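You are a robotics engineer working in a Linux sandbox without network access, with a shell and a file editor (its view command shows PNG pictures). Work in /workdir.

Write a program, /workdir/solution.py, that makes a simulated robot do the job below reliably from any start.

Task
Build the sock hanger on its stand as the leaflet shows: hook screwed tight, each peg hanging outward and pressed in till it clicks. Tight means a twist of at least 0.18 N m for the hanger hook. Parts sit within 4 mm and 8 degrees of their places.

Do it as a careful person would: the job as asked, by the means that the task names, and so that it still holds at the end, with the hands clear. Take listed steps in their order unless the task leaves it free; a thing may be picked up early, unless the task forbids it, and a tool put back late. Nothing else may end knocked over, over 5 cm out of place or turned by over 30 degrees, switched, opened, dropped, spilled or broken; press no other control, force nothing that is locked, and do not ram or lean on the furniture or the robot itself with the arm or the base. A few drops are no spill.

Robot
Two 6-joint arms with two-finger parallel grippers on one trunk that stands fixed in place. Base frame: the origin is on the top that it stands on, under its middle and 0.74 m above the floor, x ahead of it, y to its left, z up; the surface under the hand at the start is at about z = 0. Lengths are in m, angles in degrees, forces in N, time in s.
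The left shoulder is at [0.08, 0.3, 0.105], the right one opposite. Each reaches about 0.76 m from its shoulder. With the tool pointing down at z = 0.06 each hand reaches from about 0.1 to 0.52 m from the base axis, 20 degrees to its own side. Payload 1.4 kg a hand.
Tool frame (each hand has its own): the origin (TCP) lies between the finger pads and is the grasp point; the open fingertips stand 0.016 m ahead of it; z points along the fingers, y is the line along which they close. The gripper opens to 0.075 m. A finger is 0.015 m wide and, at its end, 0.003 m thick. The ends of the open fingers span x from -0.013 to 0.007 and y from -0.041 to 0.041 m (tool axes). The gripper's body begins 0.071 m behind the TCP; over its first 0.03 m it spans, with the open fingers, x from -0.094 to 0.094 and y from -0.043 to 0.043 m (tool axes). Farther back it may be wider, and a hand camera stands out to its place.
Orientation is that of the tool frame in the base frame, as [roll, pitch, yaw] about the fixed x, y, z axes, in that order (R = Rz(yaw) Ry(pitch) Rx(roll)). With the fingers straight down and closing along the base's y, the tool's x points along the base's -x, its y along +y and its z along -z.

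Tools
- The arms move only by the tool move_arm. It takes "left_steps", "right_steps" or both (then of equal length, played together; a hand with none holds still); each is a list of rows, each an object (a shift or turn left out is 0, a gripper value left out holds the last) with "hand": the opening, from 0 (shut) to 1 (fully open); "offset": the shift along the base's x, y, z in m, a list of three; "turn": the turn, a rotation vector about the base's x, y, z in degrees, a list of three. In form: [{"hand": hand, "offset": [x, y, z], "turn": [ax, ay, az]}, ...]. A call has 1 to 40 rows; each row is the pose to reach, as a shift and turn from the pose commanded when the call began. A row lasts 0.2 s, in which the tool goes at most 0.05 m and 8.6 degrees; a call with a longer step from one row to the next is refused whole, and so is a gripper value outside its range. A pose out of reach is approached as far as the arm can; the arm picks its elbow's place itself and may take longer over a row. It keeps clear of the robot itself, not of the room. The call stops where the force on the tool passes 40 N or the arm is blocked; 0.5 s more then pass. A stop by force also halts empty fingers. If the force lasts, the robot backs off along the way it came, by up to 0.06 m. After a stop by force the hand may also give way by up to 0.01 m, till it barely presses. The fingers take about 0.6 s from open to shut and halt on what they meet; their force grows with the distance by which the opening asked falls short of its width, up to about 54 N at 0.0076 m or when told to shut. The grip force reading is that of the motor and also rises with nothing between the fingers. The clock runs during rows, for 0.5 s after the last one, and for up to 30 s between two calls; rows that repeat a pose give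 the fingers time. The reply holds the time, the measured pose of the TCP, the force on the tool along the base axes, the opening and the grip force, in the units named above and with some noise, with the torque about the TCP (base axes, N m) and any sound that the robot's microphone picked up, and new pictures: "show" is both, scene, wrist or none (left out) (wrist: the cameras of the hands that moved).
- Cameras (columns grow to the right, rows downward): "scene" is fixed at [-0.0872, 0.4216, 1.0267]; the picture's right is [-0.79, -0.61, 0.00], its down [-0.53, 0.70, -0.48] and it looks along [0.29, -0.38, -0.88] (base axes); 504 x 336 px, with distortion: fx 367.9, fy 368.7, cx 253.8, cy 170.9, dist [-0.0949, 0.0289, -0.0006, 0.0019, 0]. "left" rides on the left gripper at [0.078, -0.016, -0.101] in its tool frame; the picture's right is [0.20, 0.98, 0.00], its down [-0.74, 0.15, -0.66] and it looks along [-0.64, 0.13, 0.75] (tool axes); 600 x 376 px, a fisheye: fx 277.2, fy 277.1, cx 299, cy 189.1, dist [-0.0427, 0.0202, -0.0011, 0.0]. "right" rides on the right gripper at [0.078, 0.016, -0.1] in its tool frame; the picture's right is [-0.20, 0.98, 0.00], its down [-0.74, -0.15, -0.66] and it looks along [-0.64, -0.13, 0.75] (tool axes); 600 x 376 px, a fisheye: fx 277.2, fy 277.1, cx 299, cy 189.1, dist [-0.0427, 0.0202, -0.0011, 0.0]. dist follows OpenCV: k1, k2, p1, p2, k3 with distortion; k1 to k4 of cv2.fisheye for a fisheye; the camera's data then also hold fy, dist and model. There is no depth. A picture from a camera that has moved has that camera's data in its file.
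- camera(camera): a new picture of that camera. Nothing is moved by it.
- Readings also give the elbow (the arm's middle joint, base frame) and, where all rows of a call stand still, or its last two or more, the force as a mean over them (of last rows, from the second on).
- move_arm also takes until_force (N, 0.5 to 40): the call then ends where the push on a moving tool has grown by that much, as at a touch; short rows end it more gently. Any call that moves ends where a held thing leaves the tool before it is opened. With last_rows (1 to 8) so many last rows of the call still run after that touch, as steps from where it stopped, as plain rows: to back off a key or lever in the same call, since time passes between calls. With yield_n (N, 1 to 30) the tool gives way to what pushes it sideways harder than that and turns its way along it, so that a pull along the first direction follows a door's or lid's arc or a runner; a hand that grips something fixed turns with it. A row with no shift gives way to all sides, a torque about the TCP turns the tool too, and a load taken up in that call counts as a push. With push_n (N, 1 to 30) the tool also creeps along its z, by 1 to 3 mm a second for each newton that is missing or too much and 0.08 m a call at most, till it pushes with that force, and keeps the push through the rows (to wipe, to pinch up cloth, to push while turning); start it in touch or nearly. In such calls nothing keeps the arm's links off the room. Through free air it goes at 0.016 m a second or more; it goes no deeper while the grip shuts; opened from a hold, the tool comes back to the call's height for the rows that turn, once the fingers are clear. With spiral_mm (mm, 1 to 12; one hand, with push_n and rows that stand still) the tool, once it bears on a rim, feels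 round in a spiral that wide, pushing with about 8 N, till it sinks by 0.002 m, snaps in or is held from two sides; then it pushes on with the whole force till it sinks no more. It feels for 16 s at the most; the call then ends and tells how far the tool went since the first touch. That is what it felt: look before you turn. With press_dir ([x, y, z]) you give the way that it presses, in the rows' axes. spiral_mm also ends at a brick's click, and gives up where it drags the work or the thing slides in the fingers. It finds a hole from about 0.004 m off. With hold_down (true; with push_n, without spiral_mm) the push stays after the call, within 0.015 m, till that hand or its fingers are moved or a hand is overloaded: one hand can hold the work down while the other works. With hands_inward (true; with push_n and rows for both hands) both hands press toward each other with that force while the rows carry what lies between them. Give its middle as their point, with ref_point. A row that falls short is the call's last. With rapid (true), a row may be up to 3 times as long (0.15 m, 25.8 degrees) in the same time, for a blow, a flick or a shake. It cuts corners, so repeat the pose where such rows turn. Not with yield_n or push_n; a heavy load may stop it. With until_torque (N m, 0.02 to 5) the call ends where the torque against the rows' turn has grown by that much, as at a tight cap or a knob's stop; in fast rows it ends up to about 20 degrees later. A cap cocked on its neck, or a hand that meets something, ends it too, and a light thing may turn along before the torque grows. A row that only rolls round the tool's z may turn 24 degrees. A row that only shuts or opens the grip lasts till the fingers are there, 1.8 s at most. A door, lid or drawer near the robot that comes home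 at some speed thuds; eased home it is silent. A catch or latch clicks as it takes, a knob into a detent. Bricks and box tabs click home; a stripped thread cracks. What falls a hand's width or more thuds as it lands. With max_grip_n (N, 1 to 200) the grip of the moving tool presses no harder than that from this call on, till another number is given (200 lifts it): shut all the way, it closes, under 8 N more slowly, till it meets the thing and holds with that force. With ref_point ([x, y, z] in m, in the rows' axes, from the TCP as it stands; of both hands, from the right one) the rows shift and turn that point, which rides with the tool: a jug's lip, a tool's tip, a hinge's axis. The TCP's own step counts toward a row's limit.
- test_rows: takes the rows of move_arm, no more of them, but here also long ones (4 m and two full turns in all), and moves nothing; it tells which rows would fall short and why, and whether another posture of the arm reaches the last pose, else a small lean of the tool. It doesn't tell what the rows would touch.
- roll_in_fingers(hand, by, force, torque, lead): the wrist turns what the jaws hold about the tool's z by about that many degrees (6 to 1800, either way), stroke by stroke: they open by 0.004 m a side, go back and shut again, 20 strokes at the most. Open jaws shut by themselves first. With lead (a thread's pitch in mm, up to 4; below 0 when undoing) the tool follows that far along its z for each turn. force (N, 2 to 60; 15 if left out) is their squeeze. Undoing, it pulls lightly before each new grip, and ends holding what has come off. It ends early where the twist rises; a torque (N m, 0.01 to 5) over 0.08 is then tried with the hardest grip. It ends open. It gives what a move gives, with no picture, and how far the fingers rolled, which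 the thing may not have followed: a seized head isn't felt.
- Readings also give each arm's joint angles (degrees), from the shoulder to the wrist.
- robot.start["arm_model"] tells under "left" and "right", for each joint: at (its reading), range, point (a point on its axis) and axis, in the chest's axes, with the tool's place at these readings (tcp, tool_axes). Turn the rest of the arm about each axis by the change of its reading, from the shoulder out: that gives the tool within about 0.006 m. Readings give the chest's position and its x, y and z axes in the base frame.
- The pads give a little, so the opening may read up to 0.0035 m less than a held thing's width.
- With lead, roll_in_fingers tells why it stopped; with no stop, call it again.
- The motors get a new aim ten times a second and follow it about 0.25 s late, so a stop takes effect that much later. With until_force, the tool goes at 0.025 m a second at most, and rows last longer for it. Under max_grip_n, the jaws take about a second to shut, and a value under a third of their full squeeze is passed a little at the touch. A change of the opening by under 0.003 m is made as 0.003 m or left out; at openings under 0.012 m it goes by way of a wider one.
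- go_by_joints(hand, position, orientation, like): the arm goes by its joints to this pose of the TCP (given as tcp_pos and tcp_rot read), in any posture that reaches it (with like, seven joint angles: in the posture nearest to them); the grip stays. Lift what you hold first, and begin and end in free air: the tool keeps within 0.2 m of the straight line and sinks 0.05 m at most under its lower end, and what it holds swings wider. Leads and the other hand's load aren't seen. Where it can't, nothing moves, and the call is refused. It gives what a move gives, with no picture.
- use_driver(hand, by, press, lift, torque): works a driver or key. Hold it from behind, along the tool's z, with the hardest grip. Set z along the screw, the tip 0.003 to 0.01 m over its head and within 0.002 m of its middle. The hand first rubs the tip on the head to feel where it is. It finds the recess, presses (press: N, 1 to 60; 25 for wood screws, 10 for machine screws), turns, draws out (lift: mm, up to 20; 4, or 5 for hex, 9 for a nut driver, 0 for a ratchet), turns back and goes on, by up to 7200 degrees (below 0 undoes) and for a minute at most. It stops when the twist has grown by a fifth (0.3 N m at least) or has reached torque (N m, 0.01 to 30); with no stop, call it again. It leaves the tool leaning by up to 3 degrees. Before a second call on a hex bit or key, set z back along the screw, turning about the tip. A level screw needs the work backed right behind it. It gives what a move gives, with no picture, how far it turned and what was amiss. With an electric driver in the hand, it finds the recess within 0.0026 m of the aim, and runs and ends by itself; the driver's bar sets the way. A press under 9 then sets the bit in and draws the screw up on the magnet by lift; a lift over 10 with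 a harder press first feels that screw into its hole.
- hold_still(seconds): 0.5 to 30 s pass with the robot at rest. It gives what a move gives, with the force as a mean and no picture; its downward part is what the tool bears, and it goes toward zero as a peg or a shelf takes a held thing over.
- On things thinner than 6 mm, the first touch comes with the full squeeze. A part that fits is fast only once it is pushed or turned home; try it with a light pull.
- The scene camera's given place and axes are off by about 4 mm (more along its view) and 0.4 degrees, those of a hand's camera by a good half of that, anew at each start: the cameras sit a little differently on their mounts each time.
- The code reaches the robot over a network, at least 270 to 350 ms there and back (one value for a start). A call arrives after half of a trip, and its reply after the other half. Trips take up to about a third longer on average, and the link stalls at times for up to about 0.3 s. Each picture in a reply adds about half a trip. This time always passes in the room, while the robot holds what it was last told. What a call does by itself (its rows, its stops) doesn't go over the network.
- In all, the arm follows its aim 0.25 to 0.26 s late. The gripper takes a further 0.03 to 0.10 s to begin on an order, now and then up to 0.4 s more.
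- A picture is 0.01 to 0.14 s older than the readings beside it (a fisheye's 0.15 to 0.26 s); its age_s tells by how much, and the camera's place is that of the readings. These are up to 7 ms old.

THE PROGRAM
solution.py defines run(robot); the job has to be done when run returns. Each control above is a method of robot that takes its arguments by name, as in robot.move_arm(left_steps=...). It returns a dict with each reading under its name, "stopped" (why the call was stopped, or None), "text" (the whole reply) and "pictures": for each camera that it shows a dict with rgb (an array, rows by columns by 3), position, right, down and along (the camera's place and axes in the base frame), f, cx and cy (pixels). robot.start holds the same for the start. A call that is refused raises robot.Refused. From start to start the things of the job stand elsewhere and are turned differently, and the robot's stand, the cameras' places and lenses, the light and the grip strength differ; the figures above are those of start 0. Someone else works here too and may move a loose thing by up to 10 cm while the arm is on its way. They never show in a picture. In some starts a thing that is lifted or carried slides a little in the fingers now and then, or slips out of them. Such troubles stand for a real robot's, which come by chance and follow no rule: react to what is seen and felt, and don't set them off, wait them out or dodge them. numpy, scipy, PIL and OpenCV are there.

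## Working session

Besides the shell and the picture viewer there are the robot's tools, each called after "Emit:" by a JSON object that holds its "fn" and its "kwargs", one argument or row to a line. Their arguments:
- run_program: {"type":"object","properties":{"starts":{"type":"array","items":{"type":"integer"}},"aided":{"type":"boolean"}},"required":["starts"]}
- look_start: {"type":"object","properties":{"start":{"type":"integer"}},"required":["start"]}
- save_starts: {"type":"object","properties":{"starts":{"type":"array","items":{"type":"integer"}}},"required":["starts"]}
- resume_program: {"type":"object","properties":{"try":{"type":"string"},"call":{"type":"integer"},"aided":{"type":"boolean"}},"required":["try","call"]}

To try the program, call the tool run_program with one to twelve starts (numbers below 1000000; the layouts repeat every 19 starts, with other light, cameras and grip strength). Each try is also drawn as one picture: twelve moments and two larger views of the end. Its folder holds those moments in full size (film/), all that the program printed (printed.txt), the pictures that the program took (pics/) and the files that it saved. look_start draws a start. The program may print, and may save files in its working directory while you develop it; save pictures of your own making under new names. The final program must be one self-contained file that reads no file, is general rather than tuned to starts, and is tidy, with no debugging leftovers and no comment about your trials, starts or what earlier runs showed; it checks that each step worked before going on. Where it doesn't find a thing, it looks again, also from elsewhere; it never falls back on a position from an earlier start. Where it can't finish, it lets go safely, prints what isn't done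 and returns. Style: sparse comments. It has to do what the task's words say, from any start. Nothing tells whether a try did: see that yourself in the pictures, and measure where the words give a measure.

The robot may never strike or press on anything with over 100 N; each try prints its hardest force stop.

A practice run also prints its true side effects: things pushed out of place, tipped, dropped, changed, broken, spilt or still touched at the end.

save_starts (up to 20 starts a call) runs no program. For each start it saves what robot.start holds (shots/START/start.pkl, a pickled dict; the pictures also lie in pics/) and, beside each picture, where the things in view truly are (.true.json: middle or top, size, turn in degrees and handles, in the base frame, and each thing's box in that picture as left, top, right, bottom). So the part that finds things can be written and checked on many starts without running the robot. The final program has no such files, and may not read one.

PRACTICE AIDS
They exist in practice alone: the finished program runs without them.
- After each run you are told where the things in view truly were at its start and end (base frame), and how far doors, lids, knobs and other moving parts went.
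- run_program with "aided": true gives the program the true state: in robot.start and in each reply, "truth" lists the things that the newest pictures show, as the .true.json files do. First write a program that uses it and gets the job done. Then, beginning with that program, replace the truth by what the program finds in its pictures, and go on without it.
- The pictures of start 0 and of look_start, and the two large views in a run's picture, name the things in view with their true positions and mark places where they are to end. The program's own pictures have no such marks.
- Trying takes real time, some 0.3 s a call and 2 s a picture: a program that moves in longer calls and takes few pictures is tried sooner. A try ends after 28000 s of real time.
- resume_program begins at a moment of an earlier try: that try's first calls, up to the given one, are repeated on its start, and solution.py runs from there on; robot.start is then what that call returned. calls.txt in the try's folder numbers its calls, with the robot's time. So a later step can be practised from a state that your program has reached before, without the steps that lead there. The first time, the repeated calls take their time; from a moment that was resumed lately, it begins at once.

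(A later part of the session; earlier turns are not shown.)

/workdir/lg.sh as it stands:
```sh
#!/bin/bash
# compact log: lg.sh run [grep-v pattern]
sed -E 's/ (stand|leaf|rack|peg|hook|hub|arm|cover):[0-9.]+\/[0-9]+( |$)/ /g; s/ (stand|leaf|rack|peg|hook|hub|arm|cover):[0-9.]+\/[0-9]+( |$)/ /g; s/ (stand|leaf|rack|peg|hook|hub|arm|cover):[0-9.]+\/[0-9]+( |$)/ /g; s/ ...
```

```bash
cd /workdir; ./lg.sh 027_start107 | grep -E "Setback|PLAN|ROOM|SET DOWN|LOSE|SLID|heard|INJECT|HUNT|ADD|released|took" | head -120
```

```text
[1] ADD cover [ 258.4 -212.9 -0.1] yaw 5.8 tilt 0.1 sure 0.87 
[1] ADD cover [ 411.6 -198.2 -0.1] yaw 11.8 tilt 0.0 sure 0.91 
[1] ADD arm [385.9 507.3 0.1] yaw -92.2 tilt 0.1 sure 0.78 
[1] ADD arm [430.4 495.7 -0.1] yaw -79.5 tilt 0.2 sure 0.64 
[1] ADD arm [352.3 658.3 -0.1] yaw -66.0 tilt 0.0 sure 0.65 
[1] ADD arm [341.9 476.9 0. ] yaw -98.4 tilt 0.0 sure 0.70 
[1] ADD arm [258.3 560.8 -0. ] yaw 80.4 tilt 0.0 sure 0.76 
[1] ADD arm [449. 657. -0.4] yaw -100.8 tilt 0.2 sure 0.73 
[1] ADD arm [290.4 485.7 -0.1] yaw -120.3 tilt 0.1 sure 0.69 
[4] ADD hub [ 255.3 -212.8 -0.2] yaw 24.4 tilt 0.1 sure 0.85 
[4] ADD arm [430.8 497.8 -0.1] yaw -79.7 tilt 0.0 sure 0.68 
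[4] ADD arm [355.4 660.6 0. ] yaw -69.4 tilt 0.0 sure 0.65 
[4] ADD arm [291. 485.7 0.2] yaw -121.2 tilt 0.2 sure 0.69 
[6] ADD arm [429.8 497.1 -0.3] yaw -79.5 tilt 0.1 sure 0.69 
[6] ADD arm [288.5 484.7 0.1] yaw -119.4 tilt 0.1 sure 0.56 
[9] ADD arm [354.5 660.5 -0. ] yaw -68.7 tilt 0.1 sure 0.65 
[9] ADD arm [429.3 500.6 0. ] yaw -79.5 tilt 0.0 sure 0.53 
[12] ADD arm [426.9 501.4 -0.1] yaw -77.2 tilt 0.1 sure 0.92 
[12] ADD arm [355.2 663.7 -0.2] yaw -69.7 tilt 0.3 sure 0.81 
[13] ADD arm [288.2 488.6 -0.1] yaw -119.4 tilt 0.1 sure 0.89 
[13] ADD arm [140.7 588.5 -0. ] yaw -70.3 tilt 0.3 sure 0.92 
[18] ROOM before [528.1 354.6 0. ] yaw 12.1 tilt 0.0
[18] ROOM after [528.1 354.6 0. ] yaw 12.1 tilt 0.0
[18] PLAN hub [ 255.3 -212.8 30.8] left [0, 0, 34]/270/35 slot 0 
[25] took hub [ 1.1 0. -0.4 0. 0. 0. ] open 13.0
[47] released hub [378.9 267.8 70.7] yaw 45.8 tilt 0.3
[47] PLAN arm [437. 456.7 7.1] left [38, 0, 2]/0/20 slot 6 
[52] took arm [ 0.3 0. -0.5 0. -0.1 0. ] open 11.2
[61] released arm [400.7 246.6 89.7] yaw -44.3 tilt 1.3
[61] PLAN arm [265.7 448.7 7.1] left [38, 0, 2]/180/20 slot 2 
[66] took arm [ 0. -0. -0.6 0. -0.1 0. ] open 11.2
[67] INJECT drop arm [286.7 486.3 17.9] yaw -119.5 tilt 0.7
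Setback: the arm slipped out of the fingers.
[69] LOSE arm [287.3 486.7 19.7] yaw -119.6 tilt 0.5
[69] HUNT [264.7 446.9 27.3]
[70] ADD arm [287.5 488.1 12. ] yaw -124.9 tilt 178.1 sure 0.73 
[70] ADD arm [270.5 640.9 11.6] yaw -100.3 tilt 178.0 sure 0.21 
[70] HUNT done []
[70] PLAN arm [266. 605.9 7.3] left [38, 0, 2]/0/20 slot 7 
Setback: the arm lies otherwise than it seemed.
[71] PLAN arm [335.2 431.6 7.2] left [38, 0, 2]/180/0 slot 5 
[76] took arm [-0.3 -0. -0.6 0. -0.2 0. ] open 11.2
[85] released arm [379.5 237.3 89.6] yaw -88.4 tilt 3.9
[85] PLAN arm [384.1 461.5 7.3] left [38, 0, 2]/180/0 slot 1 
[90] took arm [-0.5 0. -0.2 0. 0.3 0. ] open 11.2
[101] released arm [379.5 297.4 90.1] yaw 91.3 tilt 1.3
[101] PLAN arm [263.7 598.2 7.3] left [38, 0, 2]/180/20 slot 3 
[107] took arm [-0.1 0. 0.5 0. 0.1 -0. ] open 11.2
[109] INJECT drop arm [379. 364.5 161.1] yaw -156.9 tilt 0.4
[110] move_arm stopped: None ['heard: thud']
Setback: the arm slipped out of the fingers.
[111] LOSE arm [378.2 363.9 161.7] yaw -156.8 tilt 0.5
[111] HUNT [336.2 345.9 169.3]
[112] ADD arm [173.8 441.4 0.1] yaw 17.2 tilt 0.1 sure 0.84 
[113] ADD arm [287.6 490.4 0.2] yaw -124.7 tilt 0.2 sure 0.50 
[115] ADD arm [288.4 490. 11.9] yaw -124.7 tilt 178.2 sure 0.48 
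[115] ADD arm [288.1 490.3 0.2] yaw -124.9 tilt 0.1 sure 0.21 
[119] ADD arm [287.5 495.7 5.8] yaw -126.8 tilt 89.9 sure 0.30 
[121] ADD arm [281.4 489.9 5.9] yaw -124.5 tilt 90.3 sure 0.30 
[127] ADD arm [288. 490.5 -0.9] yaw -124.9 tilt 0.3 sure 0.85 
[128] ADD arm [173. 441.5 12. ] yaw 15.2 tilt 178.1 sure 0.82 
[131] ADD arm [173.4 441.7 0.4] yaw 16.1 tilt 0.1 sure 0.75 
[133] ADD arm [177.2 441.4 0.3] yaw 13.4 tilt 0.3 sure 0.69 
[142] HUNT done ['arm']
[142] PLAN arm [261.8 453. 6.4] left [38, 0, 2]/180/20 slot 3 
Setback: the left hand does not get to its place.
[150] HUNT [336.2 345.9 169.3]
[151] ADD arm [182.4 454.5 6. ] yaw 8.1 tilt 90.0 sure 0.69 
[152] ADD arm [187.9 446.3 6.1] yaw 5.4 tilt 90.1 sure 0.84 
[152] ADD arm [306.5 471.2 2.2] yaw -132.2 tilt 3.0 sure 0.48 askew
[154] ADD arm [185.7 446.5 6.1] yaw 6.9 tilt 89.9 sure 0.83 
[154] ADD arm [308.3 472.8 -0.2] yaw -132.5 tilt 0.1 sure 0.34 
[155] ADD arm [308.1 472.5 0.4] yaw -132.6 tilt 0.2 sure 0.81 
[158] ADD arm [187.4 446.1 11.8] yaw 0.6 tilt 178.2 sure 0.30 
[160] ADD arm [278.4 471.2 6.2] yaw -166.4 tilt 90.2 sure 0.30 
[166] ADD arm [185. 445.6 6.8] yaw 4.4 tilt 90.0 sure 0.82 
[166] ADD arm [307.3 472.4 12.1] yaw -132.4 tilt 178.0 sure 0.59 
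[167] ADD arm [187.2 446.6 6.3] yaw 6.3 tilt 90.0 sure 0.82 
[167] ADD arm [307.8 472.8 0. ] yaw -132.3 tilt 0.1 sure 0.51 
[170] ADD arm [186.8 446.6 6.3] yaw 6.0 tilt 90.1 sure 0.76 
[170] ADD arm [308.3 472.7 -0.4] yaw -132.4 tilt 0.2 sure 0.39 
[172] ADD arm [186.1 445.5 6. ] yaw 3.0 tilt 90.1 sure 0.73 
[172] ADD arm [308.1 472.6 -0.2] yaw -132.4 tilt 0.2 sure 0.55 
[181] HUNT done ['arm']
[181] PLAN arm [265.7 441.5 6.4] left [26, 0, 2]/180/20 slot 4 
[190] took arm [ 1.1 0. 0.3 0. 0.3 -0. ] open 11.4
Setback: the arm does not go in.
[247] SET DOWN arm [167.1 125.3 0. ] yaw 60.0 tilt 0.0
[255] released arm [169.2 124. -0.3] yaw 59.8 tilt 5.1
[255] HUNT [336.2 345.9 169.3]
[257] ADD arm [188.3 488.4 11.7] yaw -31.6 tilt 178.0 sure 0.93 
[257] HUNT done []
[257] PLAN arm [440.4 612. 6.8] left [38, 0, 2]/180/20 slot 3 
[262] took arm [-0.4 -0. -0.2 -0. -0.1 -0. ] open 11.2
[273] released arm [350.7 266.7 89.9] yaw -179.6 tilt 1.2
[273] PLAN arm [371.1 620.8 7.2] left [38, 0, 2]/180/20 slot 2 
[278] took arm [-0.4 -0. 0.2 0. -0.1 0. ] open 11.2
[288] released arm [358.5 288.3 90.3] yaw 135.5 tilt 0.4
[288] PLAN arm [156.1 545.4 7.3] left [38, 0, 2]/180/20 slot 4 
[293] took arm [-0.4 -0. -0.3 -0. -0.1 0. ] open 11.2
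[295] INJECT drop arm [360.8 250.3 190.8] yaw -132.9 tilt 10.7
[296] move_arm stopped: None ['heard: thud, thud']
Setback: the arm slipped out of the fingers.
[297] LOSE arm [360.4 250.8 189.6] yaw -133.0 tilt 10.2
[297] HUNT [328. 217.8 193.2]
[299] ADD arm [325.2 170. 11.5] yaw 165.4 tilt 177.8 sure 0.91 
[299] HUNT done []
[299] PLAN arm [191.6 163.8 7.2] left [64, 0, 2]/0/10 slot 0 
[304] took arm [-0.4 0. -0.6 0. 0. 0. ] open 11.4
Setback: the arm does not go in.
[368] SET DOWN arm [354.2 480. 0. ] yaw 0.0 tilt 0.0
[374] released arm [356. 481.6 -1.2] yaw 0.4 tilt 5.2
[374] PLAN arm [401.5 481.3 7.2] left [38, 0, 2]/0/20 slot 7 
[379] took arm [ 0.8 0. -0.4 0. -0.2 0. ] open 11.2
Setback: the arm does not go in.
[444] SET DOWN arm [354.2 480. 0. ] yaw 0.0 tilt 0.0
[450] released arm [358.2 481.1 -0.3] yaw 0.2 tilt 2.2
[450] PLAN arm [403.7 481.2 7.2] left [38, 0, 2]/0/20 slot 7 
[455] took arm [0.5 0. 0.4 0. 0.2 0. ] open 11.2
Setback: the arm does not go in.
```

```bash
cd /workdir && ./lg.sh 027_start111 | grep -E "Setback|PLAN|ROOM|SET DOWN|LOSE|SLID|heard|INJECT|HUNT|ADD" | head -60
```

```text
[1] ADD cover [ 213.7 -506.5 -0. ] yaw 1.1 tilt 0.1 sure 0.22 
[1] ADD arm [427.2 232.3 0. ] yaw -57.7 tilt 0.1 sure 0.68 
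[1] ADD arm [289. 269.7 -0.1] yaw -93.9 tilt 0.1 sure 0.69 
[1] ADD arm [383.8 258. 0. ] yaw -127.8 tilt 0.1 sure 0.71 
[1] ADD arm [250.9 143. -0. ] yaw -71.5 tilt 0.2 sure 0.62 
[1] ADD arm [153.3 241.2 -0. ] yaw 62.3 tilt 0.3 sure 0.40 
[4] ADD cover [ 214. -498.5 -0. ] yaw 0.5 tilt 0.1 sure 0.84 
[4] ADD cover [ 540.2 -466.9 -0. ] yaw -4.2 tilt 0.1 sure 0.94 
[4] ADD arm [413.6 436.1 -0.2] yaw -61.7 tilt 0.1 sure 0.73 
[4] ADD arm [272.7 425.2 0.1] yaw -104.9 tilt 0.1 sure 0.81 
[4] ADD arm [537.5 402.5 0.1] yaw -113.2 tilt 0.1 sure 0.76 
[4] ADD arm [477.9 155. 0.1] yaw 123.6 tilt 0.3 sure 0.69 
[4] ADD arm [200.6 321.5 0.1] yaw -121.1 tilt 0.0 sure 0.75 
[4] ADD arm [289.3 270. -0. ] yaw -94.2 tilt 0.2 sure 0.71 
[4] ADD arm [250. 146.5 -0.2] yaw -71.9 tilt 0.3 sure 0.65 
[7] ADD hub [ 210.8 -490.9 0. ] yaw 64.3 tilt 0.2 sure 0.35 
[7] ADD arm [427.8 231. 0. ] yaw -57.2 tilt 0.1 sure 0.67 
[7] ADD arm [250.7 143.8 0.1] yaw -71.7 tilt 0.3 sure 0.63 
[10] ADD arm [478.4 154.8 -0.2] yaw 123.9 tilt 0.1 sure 0.69 
[10] ADD arm [250.3 144.7 -0.1] yaw -71.4 tilt 0.1 sure 0.63 
[13] ADD hub [ 211.1 -488.6 0.2] yaw 20.3 tilt 0.2 sure 0.64 
[13] ADD arm [426.9 230.3 0.2] yaw -57.2 tilt 0.2 sure 0.93 
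[18] ADD arm [248.4 152.9 0.3] yaw -72.2 tilt 0.1 sure 0.34 
[19] ROOM before [532.3 44.2 0. ] yaw 3.4 tilt 0.0
[19] ROOM after [532.3 44.2 0. ] yaw 3.4 tilt 0.0
[19] PLAN hub [ 211.2 -488.5 31.2] right [0, 0, 34]/300/25 slot 0 
[48] PLAN arm [355.8 221.8 7.2] right [38, 0, 2]/180/40 slot 2 
[67] PLAN arm [264.2 103. 7.3] left [38, 0, 2]/0/30 slot 3 
[85] PLAN arm [451.7 191.7 7.3] left [38, 0, 2]/0/30 slot 4 
[94] INJECT drop arm [427.4 222.5 91.3] yaw -56.8 tilt 1.0
[95] move_arm stopped: None ['heard: thud']
Setback: the arm slipped out of the fingers.
[96] LOSE arm [427.7 222.1 92.2] yaw -56.7 tilt 0.9
[96] HUNT [453. 183.8 99. ]
[97] ADD arm [427.4 231.9 -0.1] yaw -66.4 tilt 0.1 sure 0.90 
[97] HUNT done []
[97] PLAN arm [445.8 189.9 7.1] left [38, 0, 2]/0/30 slot 4 
[111] PLAN arm [285.9 224.3 7.3] left [38, 0, 2]/0/30 slot 5 
[126] PLAN arm [260.9 380.9 7.4] left [38, 0, 2]/180/20 slot 0 
[140] PLAN arm [519.4 360.4 7.4] left [38, 0, 2]/180/20 slot 1 
[155] PLAN arm [435.3 395.8 6.9] left [38, 0, 2]/180/20 slot 7 
[162] INJECT drop arm [444.6 196.4 179.4] yaw 173.5 tilt 5.2
[163] move_arm stopped: None ['heard: thud']
Setback: the arm slipped out of the fingers.
[164] LOSE arm [444.3 195.9 179.5] yaw 173.3 tilt 5.1
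[164] HUNT [399. 201.9 187.1]
[165] ADD arm [437.8 127.6 0.2] yaw 167.7 tilt 0.3 sure 0.87 
[165] HUNT done []
[165] PLAN arm [393. 137.4 7.4] left [0, 0, -2]/180/20 slot 7 RELAY [445.8 235. 0. ] yaw 180.0 tilt 0.0
Setback: the arm lies otherwise than it seemed.
[166] PLAN arm [176.9 282.3 7.3] left [12, 0, 2]/180/0 slot 6 RELAY [237.1 160.3 0. ] yaw 60.0 tilt 0.0
[173] SET DOWN arm [237.1 160.3 0. ] yaw 60.0 tilt 0.0
[180] PLAN arm [259.4 200.1 7.2] right [38, 0, 2]/0/30 slot 6 
Setback: no way to get the next arm to its place.
Setback: no way to get the next arm to its place.
Setback: no way to get the next arm to its place.
Setback: no way to get the next arm to its place.
Setback: no way to get the next arm to its place.
Setback: no way to get the next arm to its place.
Setback: no way to get the next arm to its place.
```

View /workdir/runs/027_start111/film.png

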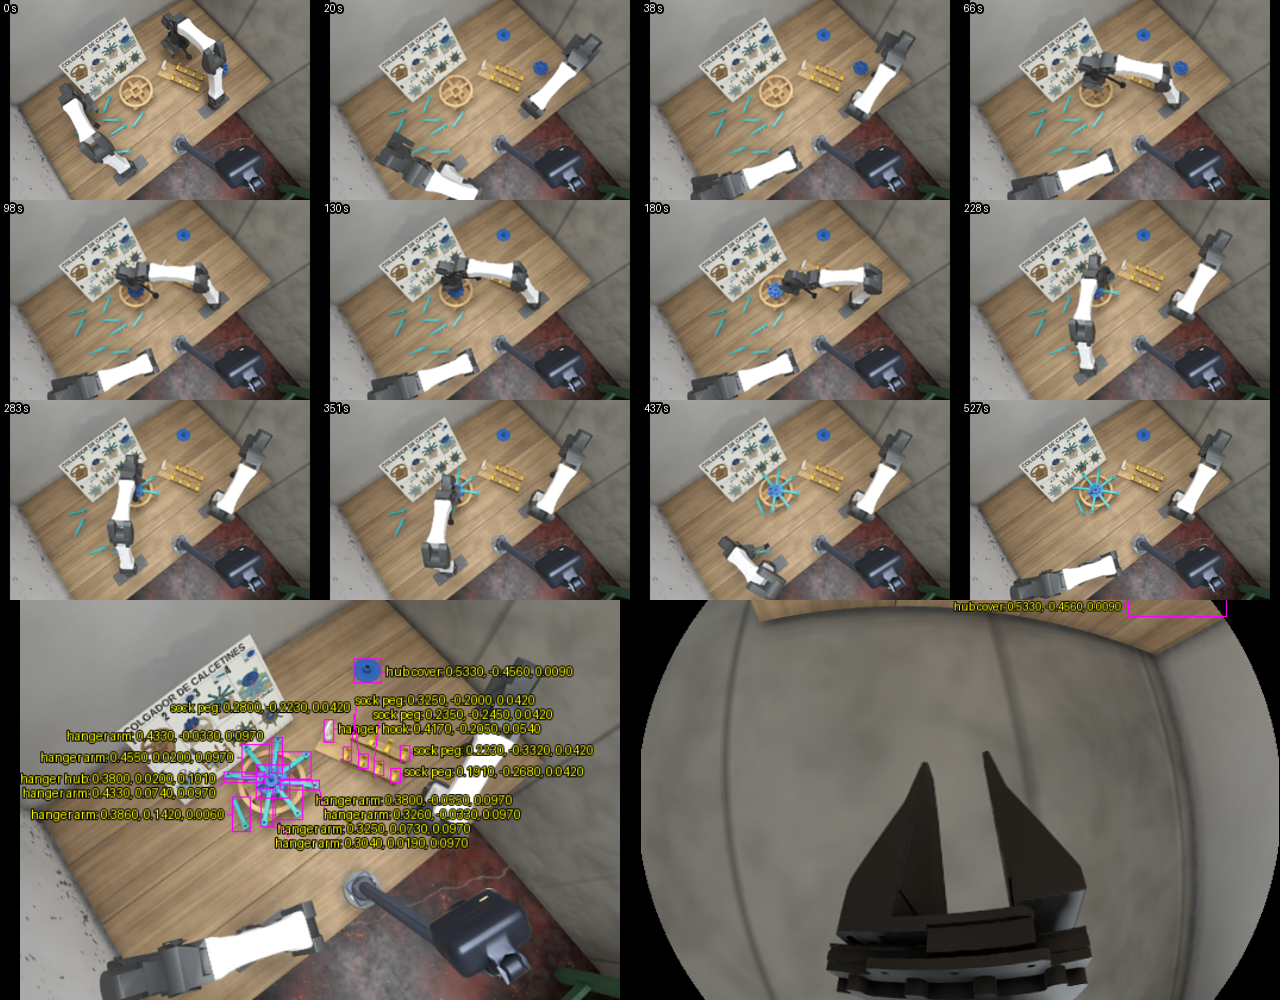

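```bash
cd /workdir && sed -n 1,75p src/e_parts.py; ls runs/027_start107/ov | sed -n 1,400p | grep jpg | tr '\n' ' ' | cut -c1-2500
```

```text
# ---------------------------------------------------------------- the parts, as measured (mm)

SIDEWAYS = pose(R=rot((math.pi / 2, 0, 0)))
LEAFLET_SLOPE = 0.532


def arm_shape():
    """Origin under the round hole, x toward the head."""
    s = Shape("teal")
    s.prism(rect(-7.5, 82, -5.85, 5.85), 0, 11.6)
    s.prism(rect(82, 99.1, -8.6, 8.6), 0, 14.5)
    s.prism(square(3.5, 90.5), 0, 14.5, edges="tb", hole=True)
    s.prism(circle(2.85, 10), 0, 11.6, edges="tb", hole=True)
    return s.done()


def hub_shape():
    """Origin under the foot, x toward a pin."""
    s = Shape("blue")
    s.cylinder(14, 0, 14, edges="")
    s.cylinder(44.8, 14, 20, 64)
    s.cylinder(20, 20, 31.8, 40)
    s.cylinder(7.04, 31.8, 48.8, 16)
    s.cylinder(3.9, 48.8, 61, 12, edges="s")
    s.cylinder(3, 61, 62, 12, edges="t")
    for k in range(8):
        s.prism([[24.9, -3], [41.9, -10], [41.9, 10], [24.9, 3]], 20, 31.2, T=flat(0, 0, 0, (k + 0.5) * 45 * DEG))
        s.cylinder(1.3, 20, 28.9, 8, at=(30, 0), T=flat(0, 0, 0, k * 45 * DEG), edges="t")
    return s.done()


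def cover_shape():
    s = Shape("blue")
    s.cylinder(44.8, 0, 3.8, 64)
    s.cylinder(13.7, 3.8, 18.3, 32)
    s.prism(circle(7.5, 20), 0, 18.3, edges="t", hole=True)
    return s.done()


def hook_shape():
    """Origin under the cap, the ring in the x-z plane."""
    s = Shape("white")
    s.cylinder(13.05, 0, 13.8, 12)
    s.loft([np.c_[circle(r, 12), np.full(12, z)] for r, z in ((13.05, 13.8), (4, 21))], edges=False)
    ring = [(23.5 * math.cos(a), 0, 62.5 + 23.5 * math.sin(a)) for a in np.linspace(-40, 200, 9) * DEG]
    s.wire(4, [(0, 0, 21), (0, 0, 32)] + ring)
    return s.done()


def peg_shape():
    """Origin on the pin's axis under the block, x toward the clip."""
    s = Shape("yellow", 1.5)
    s.prism([[-6.9, 0], [12.8, 0], [12.05, 7.2], [-6.9, 7.2]], -5.88, 5.88, T=SIDEWAYS)
    s.prism(square(2.76), -10, 0)
    leg = np.array([[14.9, -18.7], [19.9, -18.7], [14.55, 15.4], [11.15, 15.4]])
    s.prism(leg, -5.83, 5.83, T=SIDEWAYS)
    s.prism(([42, 0] + leg * [-1, 1])[::-1], -5.83, 5.83, T=SIDEWAYS)
    s.prism([[14.1, -52], [27.9, -52], [27.1, -18.7], [14.9, -18.7]], -5.83, 5.83, T=SIDEWAYS)
    return s.done()


def stand_shape():
    s = Shape(None, 3.0)
    s.prism(square(69.9), 0, 12.6)
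    s.prism(square(30), 12.6, 83.8)
    s.prism(square(15.7), 0, 83.8, edges="t", hole=True)
    outer, inner = (circle(r, 32, phase=-2.7 * DEG) for r in (94.4, 80.1))
    s.prism(outer, 80, 89.7, smooth=True, solid=False)
    s.prism(inner, 80, 89.7, edges="tb", hole=True)
    for i in range(32):
        s.prism([inner[i - 1], outer[i - 1], outer[i], inner[i]], 80, 89.7, edges="")
    for k in range(4):
        s.prism(rect(30, 82, -8.9, 8.9), 68.2, 79.5, T=flat(0, 0, 0, k * 90 * DEG))
0012_left.jpg 0013_left.jpg 0014_left.jpg 0016_right.jpg 0017_right.jpg 0018_right.jpg 0020_left.jpg 0022_left.jpg 0027_left.jpg 0028_left.jpg 0033_left.jpg 0034_left.jpg 0035_left.jpg 0038_left.jpg 0039_left.jpg 0043_left.jpg 0044_left.jpg 0047_left.jpg 0048_left.jpg 0050_left.jpg 0054_left.jpg 0055_left.jpg 0057_left.jpg 0058_left.jpg 0061_left.jpg 0062_left.jpg 0064_left.jpg 0070_left.jpg 0071_left.jpg 0072_left.jpg 0074_left.jpg 0078_left.jpg 0079_left.jpg 0081_left.jpg 0082_left.jpg 0085_left.jpg 0086_left.jpg 0088_left.jpg 0092_left.jpg 0093_left.jpg 0097_left.jpg 0098_left.jpg 0101_left.jpg 0102_left.jpg 0104_left.jpg 0112_left.jpg 0113_left.jpg 0115_left.jpg 0116_left.jpg 0126_left.jpg 0127_left.jpg 0128_left.jpg 0129_left.jpg 0130_left.jpg 0131_left.jpg 0132_left.jpg 0133_left.jpg 0134_left.jpg 0135_left.jpg 0136_left.jpg 0137_left.jpg 0139_right.jpg 0140_right.jpg 0141_right.jpg 0142_right.jpg 0144_left.jpg 0146_left.jpg 0151_left.jpg 0152_left.jpg 0154_left.jpg 0155_left.jpg 0165_left.jpg 0166_left.jpg 0167_left.jpg 0168_left.jpg 0169_left.jpg 0170_left.jpg 0171_left.jpg 0172_left.jpg 0173_left.jpg 0174_left.jpg 0175_left.jpg 0176_left.jpg 0178_right.jpg 0179_right.jpg 0180_right.jpg 0181_right.jpg 0183_left.jpg 0185_left.jpg 0192_left.jpg 0193_left.jpg 0196_left.jpg 0197_left.jpg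 0198_left.jpg 0199_left.jpg 0202_left.jpg 0205_left.jpg 0206_left.jpg 0207_left.jpg 0208_left.jpg 0211_left.jpg 0214_left.jpg 0215_left.jpg 0216_left.jpg 0217_left.jpg 0220_left.jpg 0221_left.jpg 0223_left.jpg 0224_left.jpg 0225_left.jpg 0226_left.jpg 0229_left.jpg 0230_left.jpg 0232_left.jpg 0233_left.jpg 0234_left.jpg 0235_left.jpg 0238_left.jpg 0239_left.jpg 0241_left.jpg 0242_left.jpg 0243_left.jpg 0244_left.jpg 0249_left.jpg 0255_left.jpg 0256_left.jpg 0257_left.jpg 0258_left.jpg 0260_left.jpg 0264_left.jpg 0265_left.jpg 0269_left.jpg 0270_left.jpg 0273_left.jpg 0274_left.jpg 0276_left.jpg 0280_left.jpg 0281_left.jpg 0284_left.jpg 0285_left.jpg 0288_left.jpg 0289_left.jpg 0291_left.jpg 0298_left.jpg 0299_left.jpg 0300_left.jpg 0302_left.jpg 0306_left.jpg 0307_left.jpg 0309_left.jpg 0310_left.jpg 0311_left.jpg 0312_left.jpg 0315_left.jpg 0319_left.jpg 0320_left.jpg 0321_left.jpg 0322_left.jpg 0325_left.jpg 0329_left.jpg 0330_left.jpg 0331_left.jpg 0332_left.jpg 0335_left.jpg 0336_left.jpg 0339_left.jpg 0340_left.jpg 0341_left.jpg 0342_left.jpg 0345_left.jpg 0346_left.jpg 0351_left.jpg 0352_left.jpg 0353_left.jpg 0354_left.jpg 0357_left.jpg 0358_left.jpg 0362_left.j
```

```bash
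cd /workdir && ./lg.sh 027_start107 | awk -F'[][]' '$2>=181 && $2<=200' | cut -c1-200; ./lg.sh 027_start107 | awk -F'[][]' '$2>=374 && $2<=388' | cut -c1-200
```

```text
[181] look right eye [ 0. -0.2 -0.1 0. 0. -0. ] 0.1s
[181] HUNT done ['arm']
[181] PLAN arm [265.7 441.5 6.4] left [26, 0, 2]/180/20 slot 4 
[183] look left eye [ 0. 0.2 0.7 0.2 -0.1 -0.1] arm:0.80/217[-0.1 0.1 0. -0. 0. 0.1] 0.2s
[185] look left eye [-0.3 -0.3 0.4 0.1 -0.1 -0.1] arm:0.72/176[-0.3 0.6 0. -0. 0. -0. ] 0.2s
[190] took arm [ 1.1 0. 0.3 0. 0.3 -0. ] open 11.4
[192] look left eye [ 0.3 -0.5 0.1 -0. 0.2 0.1] *arm:0.56/150[ 2.7 0.3 -1.9 0.4 2.1 -0.2] 0.3s
[192] part off [ 3.4 -1.3 22.2 0.1 -2.2 0.3] tip 22.3 F [ 0.3 -0.5 0.6] M [-0.02 0.03 0.02] lag [0.1 0.7 0.9]
[193] look left eye [-0.4 0.3 0.2 -0. 0. -0.1] *arm:0.52/148[ 1.2 0.2 -1.5 0.2 -0.5 0.6] 0.2s
[193] part off [-3.6 -0.5 16.9 -0.6 2.3 -0.6] tip 16.8 F [1.3 0.1 0. ] M [ 0. -0.03 0.02] lag [-0.5 0.1 0.8]
[196] look left eye [-0.2 -0. 0. 0. -0. -0.1] *arm:0.50/149[ 1.1 0.3 -1.2 0.1 -0.3 0.4] 0.2s
[196] part off [-1.2 -0.2 7.9 -0.1 -0.2 0.9] tip 7.9 F [ 0.2 -0.7 1.1] M [0.04 0.07 0. ] lag [-0.5 -0.3 -2.3]
[197] look left eye [-0.4 0.2 -0.3 0. -0. -0. ] *arm:0.55/146[ 2.3 0.2 -2.3 0.4 1.3 -0.3] 0.2s
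[197] part off [ 0.5 0.1 7.5 1.4 -1.1 0.8] tip 7.6 F [ 0.1 -0.5 5.6] M [ 0.06 0.02 -0.01] lag [-2.4 -0.4 -7.7]
[197] wiggle
[198] look left eye [ 0.8 -0.6 -0.3 0.1 0. 0.2] *arm:0.55/148[ 2.7 0.5 -1.9 0.4 2. -0.6] 0.2s
[198] part off [-1.6 -0.1 6.7 0.8 0.1 0.6] tip 6.7 F [-0.9 -0.4 4.5] M [ 0.06 -0.03 0.04] lag [-3.7 0.2 -7.3]
[198] wiggle
[199] look left eye [-0.4 0.1 0.1 -0. -0. -0. ] *arm:0.51/149[ 1.2 0.1 -1.8 0.1 -0.7 0.6] 0.2s
[199] part off [-4.8 0.7 8.9 -0.1 3.9 -0.6] tip 8.7 F [-1.9 0.5 3.5] M [ 0. -0.11 0.04] lag [-4.6 -0.1 -6. ]
[199] part off [-4.8 0.7 8.9 -0.1 3.9 -0.6] tip 8.7 F [-1.9 0.5 3.5] M [ 0. -0.11 0.04] lag [-4.6 -0.1 -6. ]
[374] look left eye [ 0.3 0.6 0.3 -0. 0.2 -0.1] arm:0.74/226[-0.9 0.6 -1.3 4.7 -1.8 -0.2] 0.2s
[374] released arm [356. 481.6 -1.2] yaw 0.4 tilt 5.2
[374] PLAN arm [401.5 481.3 7.2] left [38, 0, 2]/0/20 slot 7 
[375] look left eye [ 0.2 -0.4 0. -0.1 0. 0. ] arm:0.49/255[-0.6 -0.5 0. -0. 0. -0.1] 0.2s
[377] look left eye [-0.6 0.6 0.3 -0.2 -0.3 -0.3] arm:0.59/227[-0.1 0.6 -0. 0. 0. 0.3] 0.2s
[379] took arm [ 0.8 0. -0.4 0. -0.2 0. ] open 11.2
[381] look left eye [-0.3 0.1 0.1 0.1 0.1 0. ] arm:0.96/25 *arm:0.76/114[-0. 0. -1.6 0.1 -2.3 0.2] 0.3s
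[381] part off [-0.3 0.8 22.3 -0.2 -1.8 -0.2] tip 22.4 F [-0.5 -0.1 -0.1] M [ 0.02 -0.02 -0.05] lag [1. 0.6 1.3]
[382] look left eye [-0.4 -0.1 0. -0. -0.1 -0. ] arm:0.90/39 *arm:0.73/111[-0.1 0.1 -1.6 0.2 -2.4 0.2] 0.3s
[382] part off [-1.3 0.5 14.5 -0.1 0.1 -0.2] tip 14.5 F [-1.2 0.7 -1.4] M [-0.02 -0.04 -0.02] lag [2.1 0.6 1.1]
[384] look left eye [ 0.1 -0.1 0.1 0. -0. -0.1] arm:0.86/48 *arm:0.63/110[-0.4 0.2 -1. 0. -2.6 0.4] 0.3s
[384] part off [ 1.4 -0.1 7.3 0.1 -0.2 0.2] tip 7.3 F [1. 0.1 2.6] M [-0.03 0.13 0.02] lag [-0.6 0.4 -1.4]
[385] look left eye [-0.1 0. -0.2 -0. 0. -0. ] arm:0.89/49 *arm:0.62/109[-0.3 0.2 -1.1 0. -2.6 0.3] 0.3s
[385] part off [ 1.4 -0.2 7.3 0. -0.9 0.2] tip 7.3 F [1.7 0. 5.5] M [ 0.02 0.25 -0.03] lag [-2.8 0.2 -8. ]
[385] wiggle
[386] look left eye [ 0.1 -0.5 0.1 0. -0. 0. ] arm:0.88/47 *arm:0.67/109[-0.3 0.2 -1.2 0. -2.4 0.3] 0.3s
[386] part off [ 1.7 -0.1 7.5 0.2 -1.3 -0. ] tip 7.6 F [ 0.6 -0.5 4.4] M [0.03 0.16 0.02] lag [-3.4 0.6 -8.6]
[386] wiggle
[387] look left eye [-0. 0.1 0. -0. 0. 0. ] arm:0.88/49 *arm:0.67/108[-0.3 0.2 -1.2 0.1 -2.4 0.2] 0.3s
[387] part off [ 1.8 -0.2 7.4 -0.1 -1.6 0.2] tip 7.5 F [0.3 0.5 4.9] M [0. 0.17 0.03] lag [-4.2 -0.3 -8.4]
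[387] part off [ 1.8 -0.2 7.4 -0.1 -1.6 0.2] tip 7.5 F [0.3 0.5 4.9] M [0. 0.17 0.03] lag [-4.2 -0.3 -8.4]
```

```bash
cd /workdir && R=runs/027_start107; ls $R/pics | head -5; ls $R/pics | wc -l; python3 mont.py v/a.png 2 0.62 0 $R/ov/0185_left.jpg $R/ov/0375_left.jpg $R/ov/0377_left.jpg $R/ov/0384_left.jpg; cat mont.py
```

```text
000_left.json
000_left.png
000_right.json
000_right.png
000_scene.json
936
import sys,cv2,numpy as np,os
# usage: mont.py out cols scale rot files...
out,cols,sc,rot=sys.argv[1],int(sys.argv[2]),float(sys.argv[3]),int(sys.argv[4])
ims=[]
for f in sys.argv[5:]:
    crop=None
    if '@' in f: f,c=f.split('@'); crop=list(map(int,c.split(',')))
    im=cv2.imread(f)
    if crop: im=im[crop[1]:crop[3],crop[0]:crop[2]]
    if rot and 'scene' not in f: im=im[::-1,::-1]
    im=cv2.resize(im,None,fx=sc,fy=sc,interpolation=cv2.INTER_CUBIC if sc>=1 else cv2.INTER_AREA)
    cv2.putText(im,os.path.basename(f)[:-4],(4,14),0,0.5,(0,255,255),1); ims.append(im)
H=max(i.shape[0] for i in ims);W=max(i.shape[1] for i in ims)
ims=[cv2.copyMakeBorder(i,0,H-i.shape[0],0,W-i.shape[1],0) for i in ims]
while len(ims)%cols: ims.append(ims[0]*0)
cv2.imwrite(out,np.vstack([np.hstack(ims[r:r+cols]) for r in range(0,len(ims),cols)]))
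```

View /workdir/v/a.png

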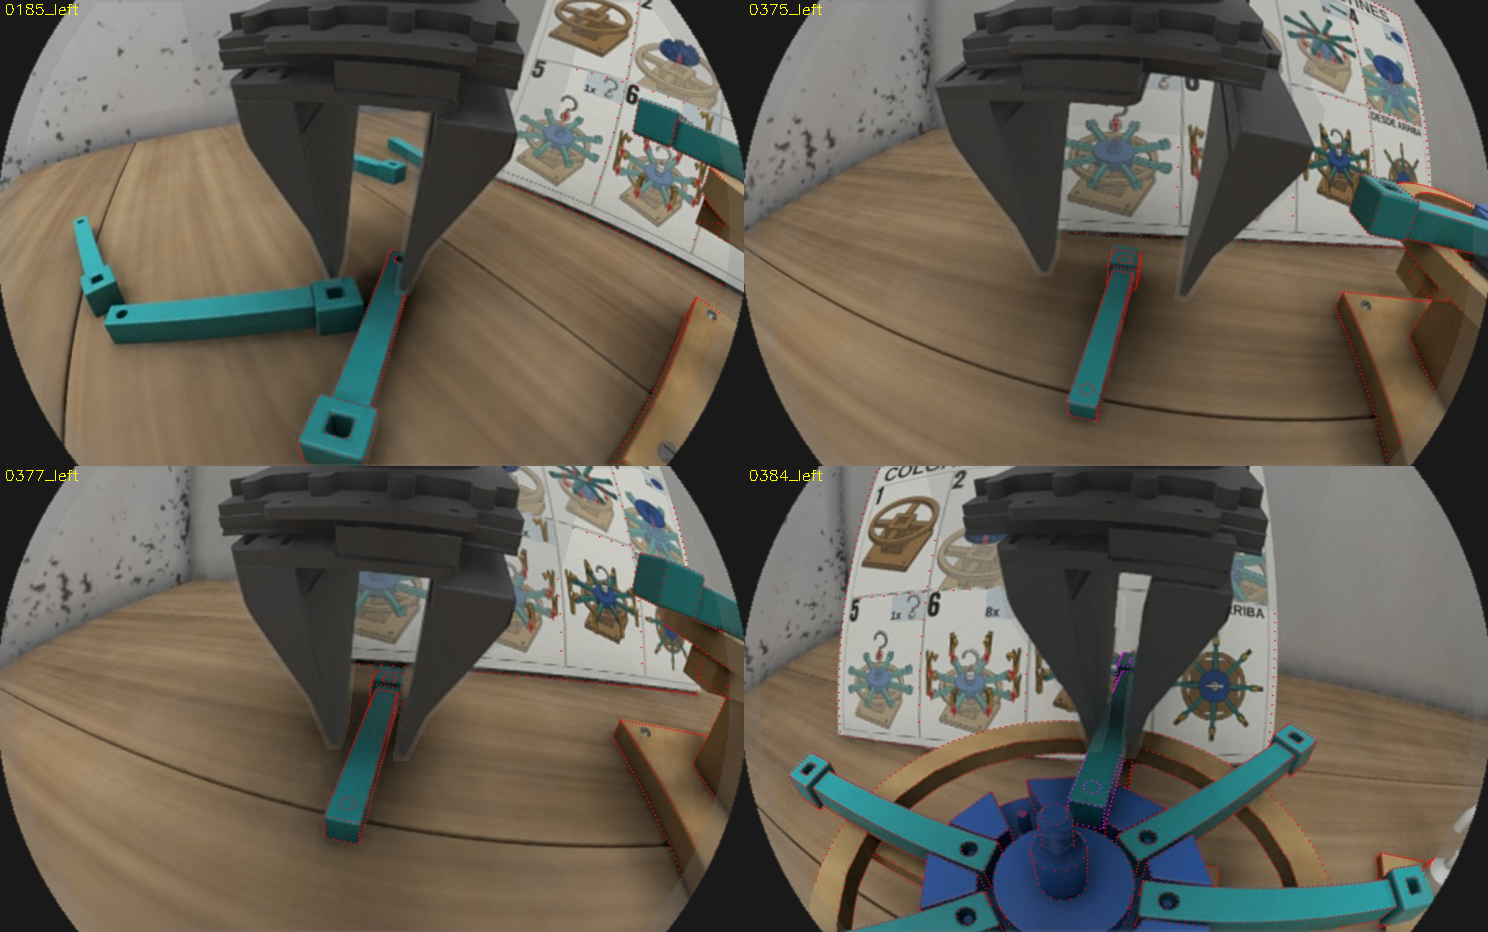

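```bash
cd /workdir && cat dev.py lib.py; cat src/d_fit.py | sed -n 1,140p; sed -n 100,160p src/b_shape.py
```

```text
from lib import *
exec(open('/workdir/src/z_dev.py').read())
def looks(run):
    """(call, picture path, record) for every look of a run; record = name,mount,width,q,lash,read,eyeT,prior,items"""
    run=glob.glob('/workdir/runs/%s*'%run)[0]; out=[]
    pics=[(p,np.array(json.load(open(p[:-4]+'.json'))['position'])) for p in sorted(glob.glob(run+'/pics/*_left.png')+glob.glob(run+'/pics/*_right.png'))]
    for f in sorted(glob.glob(run+'/ov/*.pkl')):
        d=pickle.load(open(f,'rb')); name,read=d[0],d[5]
        want=apply(read,(0.078,0.016 if name=='right' else -0.016,-0.1005))
        c=[(norm(p[1]-want),k) for k,p in enumerate(pics) if name in p[0]][:3]
        if not c: continue
        k=next((k for e,k in c if e<0.003),None)
        if k is None: continue
        out.append((int(f[-8:-4]),pics[k][0],d)); pics=pics[k+1:]
    return out
import glob,os,json,pickle,sys,time
for f in sorted(glob.glob('/workdir/src/[a-y]_*.py')): exec(compile(open(f).read(),f,'exec'))
np.set_printoptions(suppress=True,linewidth=200,precision=2)
def loadv(path):
    p=json.load(open(path[:-4]+'.json')); p['rgb']=cv2.imread(path)[:,:,::-1].copy(); v=View(p); v.name=path; return v
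def shot(k): return pickle.load(open(f'/workdir/shots/{k}/start.pkl','rb'))
def truths(k):
    out={}
    for c in ('scene','left','right'):
        for t in json.load(open(f'/workdir/shots/{k}/pics/000_{c}.true.json'))['things']: out[(t['name'],tuple(t['centre']))]=t
    return list(out.values())
def overlay(view,objs,C):
    out=[np.zeros((0,2))]; Ts=[(s,inv(C)@T) for s,T in objs]
    for k,(s,T) in enumerate(Ts):
        i,uv,n=visible(view,s,T,Ts[:k]+Ts[k+1:]); out.append(uv)
    return np.vstack(out)

def mm(v): return np.round(np.asarray(v)*1000,1)
def six(d): return np.round(np.asarray(d)/UNITS,1)


# ---------------------------------------------------------------- fitting shapes to pictures

RANDOM = np.random.default_rng(1)
UNITS = np.array([MM, MM, MM, DEG, DEG, DEG])


def doubt(*sigma):
    return np.diag((np.array(sigma, float) * UNITS) ** 2)


class Body:
    """Shapes that move as one. T is in the base frame, or in the camera's if held; cov is its doubt at the pivot."""

    def __init__(self, shapes, T, cov=None, held=False, pivot=np.eye(4), weight=1.0):
        self.shapes = [(shapes, np.eye(4))] if isinstance(shapes, Shape) else list(shapes)
        self.T, self.prior, self.cov, self.pivot = T.copy(), T.copy(), cov, pivot
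        self.held, self.weight = held, weight
        self.score, self.seen, self.left = 0.0, 0, cov

    def moved(self, d):
        return nudge(self.T @ self.pivot, d) @ inv(self.pivot)

    def off(self):
        return between(self.prior @ self.pivot, self.T @ self.pivot)

    def placed(self, eye):
        T = self.T if self.held else inv(eye.T) @ self.T
        return [(s, T @ L) for s, L in self.shapes]


def edge_points(view, eye, bodies, blockers=()):
    """For each body and each of its shapes the visible samples: points, directions, pixels, normals, shape."""
    placed = [b.placed(eye) for b in list(bodies) + list(blockers)]
    everything = [p for group in placed for p in group]
    out = []
    for body, group in zip(bodies, placed):
        parts = []
        for (shape, L), here in zip(body.shapes, group):
            i, uv, normal = visible(view, shape, here[1], [p for p in everything if p is not here])
            if len(i):
                parts.append((apply(L, shape.P[i]), shape.along[i] @ L[:3, :3].T, uv, normal, shape))
        out.append(parts)
    return out


def batch_poses(D):
    T = np.tile(np.eye(4), (len(D), 1, 1))
    T[:, :3, :3], T[:, :3, 3] = Rotation.from_rotvec(D[:, 3:]).as_matrix(), D[:, :3]
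    return T


def nearness(view, M, P, along, colour, width):
    """For each of the poses M (camera frame), how many of the samples lie on like edges of the picture."""
    Rt = M[:, :3, :3].transpose(0, 2, 1).astype(np.float32)
    X = P.astype(np.float32) @ Rt + M[:, None, :3, 3].astype(np.float32)
    uv = view.project(X)
    t = view.project(X + 1e-3 * along.astype(np.float32) @ Rt) - uv
    layer = np.rint(np.arctan2(t[..., 0], -t[..., 1]) * 8 / math.pi).astype(int) % 8
    u = np.clip(np.rint(uv[..., 0]), 0, view.w - 1).astype(int)
    v = np.clip(np.rint(uv[..., 1]), 0, view.h - 1).astype(int)
    d = view.edge_distance(colour)[layer * view.h + v, u]
    return np.where(view.free[v, u] > 0, 1 / (1 + (d / width) ** 2), 0.35).sum(1)


def search(view, eye, bodies, free, blockers=(), cov=None, count=250, rounds=9, blur=6.0):
    """Moves one body, or the eye, within its doubt to where the shapes' edges lie on the picture's."""
    cov = free.cov if cov is None else cov
    spread, stiff = np.linalg.cholesky(cov), inv(cov)
    use = [b for b in bodies if b is free or (free is eye and not b.held)]
    rest = [b for b in bodies if b not in use] + list(blockers)
    score = 0.0
    for k in range(rounds):
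        if k % 3 == 0:
            found = [(b, p) for b, parts in zip(use, edge_points(view, eye, use, rest)) for p in parts]
            total = sum(len(p[0]) for _, p in found)
            if total < 8:
                return 0.0
            stride = 1 + total // 260
            found = [(b, p[0][::stride], p[1][::stride], p[4].colour) for b, p in found]
        D = RANDOM.standard_normal((count * (3 if k == 0 else 1), 6)) @ spread.T
        D[0] = 0
        trial = free.T @ free.pivot @ batch_poses(D) @ inv(free.pivot)
        width = blur * (1.3 / blur) ** (k / (rounds - 1))
        gain, n = 0.0, 0
        for body, P, along, colour in found:
            M = inv(trial) @ body.T if free is eye else trial if body.held else inv(eye.T) @ trial
            gain, n = gain + body.weight * nearness(view, M, P, along, colour, width), n + body.weight * len(P)
        away = free.off() + D
        best = np.argsort(0.003 * ((away @ stiff) * away).sum(1) - gain / n)[:max(8, count // 20)]
        free.T, score = trial[best[0]], gain[best[0]] / n
        E = D[best] - D[best[0]]
        spread = np.linalg.cholesky(0.55 * E.T @ E / len(E) + 0.2 * spread @ spread.T + 1e-14 * np.eye(6))
    return score


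def refine(view, eye, bodies, blockers=(), reaches=(4, 3, 2)):
    """Least squares on the edges, for the eye and every body that has a doubt. Sets their score, seen and left."""
    free = [b for b in [eye] + list(bodies) if b.cov is not None]
    slot = {id(b): slice(6 * k, 6 * k + 6) for k, b in enumerate(free)}
    stiff = block_diag(*[inv(b.cov) for b in free])
    for reach in reaches:
        groups = []
        for body, parts in zip(bodies, edge_points(view, eye, bodies, blockers)):
            body.score, body.seen = 0.0, sum(len(p[0]) for p in parts)
            if parts:
                peaks = [view.edge_peaks(p[2], p[3], reach, p[4].colour) for p in parts]
                groups.append([body] + [np.vstack([p[j] for p in parts]) for j in (0, 2, 3)]
                              + [np.vstack([p[j] for p in peaks]) for j in (0, 1)])
        for width in np.geomspace(0.7 * reach, max(0.7, 0.25 * reach), 4):
            H, g = stiff, -stiff @ np.concatenate([b.off() for b in free])
            for body, P, uv0, normal, offset, strength in groups:
                M = body.T if body.held else inv(eye.T) @ body.T
                X = apply(M, P)
                uv = view.project(X)
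                r = offset - ((uv - uv0) * normal).sum(1)[:, None]
                w = strength / (1 + (r / width) ** 2) ** 2
                pick = np.argmax(w, axis=1)[:, None]
                r, w, s = (np.take_along_axis(a, pick, 1)[:, 0] for a in (r, w, strength))
                body.score = float(np.mean(np.minimum(1, 2.5 * s) / (1 + (r / 0.9) ** 4)))
                slope = np.stack([((view.project(X + e) - uv) * normal).sum(1) for e in 1e-6 * np.eye(3)], 1) / 1e-6
                J = np.zeros((len(X), len(stiff)))
                for b, F, sign in ((body, M @ body.pivot, 1), (eye, eye.pivot, -1)):
                    if b.cov is not None and not (b is eye and body.held):
                        local = slope @ F[:3, :3]
                        J[:, slot[id(b)]] = sign * np.c_[local, np.cross(apply(inv(F), X), local)]
                w = w * body.weight * np.minimum(1, (0.16 / norm(X, axis=1)) ** 2)
                H, g = H + J.T @ (J * w[:, None]), g + J.T @ (w * r)
            step = np.linalg.solve(H, g)
            for b in free:
                b.T = b.moved(step[slot[id(b)]])
    cov = inv(H)
    for b in free:
        b.left = cov[slot[id(b)], slot[id(b)]]
    return sum(b.score * b.seen for b in bodies) / max(sum(b.seen for b in bodies), 1)
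        plane = planes[np.argmax(planes[:, :3] @ down / -(planes[:, :3] @ V.mean(0) + planes[:, 3]))]
        axis = np.cross(plane[:3], -UP) + (1e-9, 0, 0)
        return pose((0, 0, -plane[3]), rot(axis / norm(axis) * math.acos(np.clip(-plane[2], -1, 1))))

    def distance(self, P, cap):
        """About how far the nearest of the points is from this shape, up to the cap; below 0 if inside."""
        P = P[((P > self.box[0] - cap) & (P < self.box[1] + cap)).all(1)]
        if len(P) == 0:
            return cap
        return min(cap, float(np.maximum.reduceat(P @ self.A.T - self.b, self.first, axis=1).min()))

    def hides(self, eye, P, grow=-0.00015):
        """Which of the points lie behind this shape, seen from the eye (all in its own frame)."""
        D = P - eye
        s = np.clip((D @ (self.middle - eye)) / (D * D).sum(1), 0, 1)
        near = norm(eye + s[:, None] * D - self.middle, axis=1) < self.radius + max(grow, 0)
        hidden = np.zeros(len(P), bool)
        if near.any():
            den = (D[near] @ self.A.T).astype(np.float32)
            den[np.abs(den) < 1e-9] = 1e-9
            t = (self.b + grow - self.A @ eye).astype(np.float32) / den
            enter = np.maximum.reduceat(np.where(den < 0, t, 0), self.first, axis=1)
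            leave = np.minimum.reduceat(np.where(den > 0, t, 1), self.first, axis=1)
            hidden[near] = (np.maximum(enter, 0) < np.minimum(leave, 1)).any(1)
        return hidden

    def facing(self, eye):
        V = eye - self.P
        f1, f2 = (V * self.N1).sum(1) > 0, (V * self.N2).sum(1) > 0
        return np.where(self.smooth, f1 != f2, f1 | f2)


class Obstacles:
    """Placed shapes, walls at the two sides, and the balls of the other arm."""

    def __init__(self, placed, sides=(-9.0, 9.0), balls=np.array([[0.0, 0.0, 9.0, 0.0]])):
        self.placed, self.sides, self.balls = list(placed), sides, balls
        self.centres = np.array([apply(T, s.middle) for s, T in self.placed]).reshape(-1, 3)
        self.radii = np.array([s.radius for s, _ in self.placed])

    def off_walls(self, y):
        return min(np.min(y) - self.sides[0], self.sides[1] - np.max(y))

    def gap(self, placed, cap=0.02, enough=0.0):
        """The least distance of some placed shapes from these, up to the cap."""
        for a, A in placed:
            middle = apply(A, a.middle)
            if self.off_walls(middle[1]) < a.radius + cap:
                cap = min(cap, self.off_walls(apply(A, a.probes)[:, 1]))
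            for k in np.flatnonzero(norm(self.centres - middle, axis=1) < self.radii + a.radius + cap):
                b, B = self.placed[k]
                M = inv(A) @ B
                cap = b.distance(apply(inv(M), a.probes), a.distance(apply(M, b.probes), cap))
                if cap <= enough:
                    return cap
        return cap


def lowest(placed):
    return min((s.probes @ T[2, :3]).min() + T[2, 3] for s, T in placed)
```

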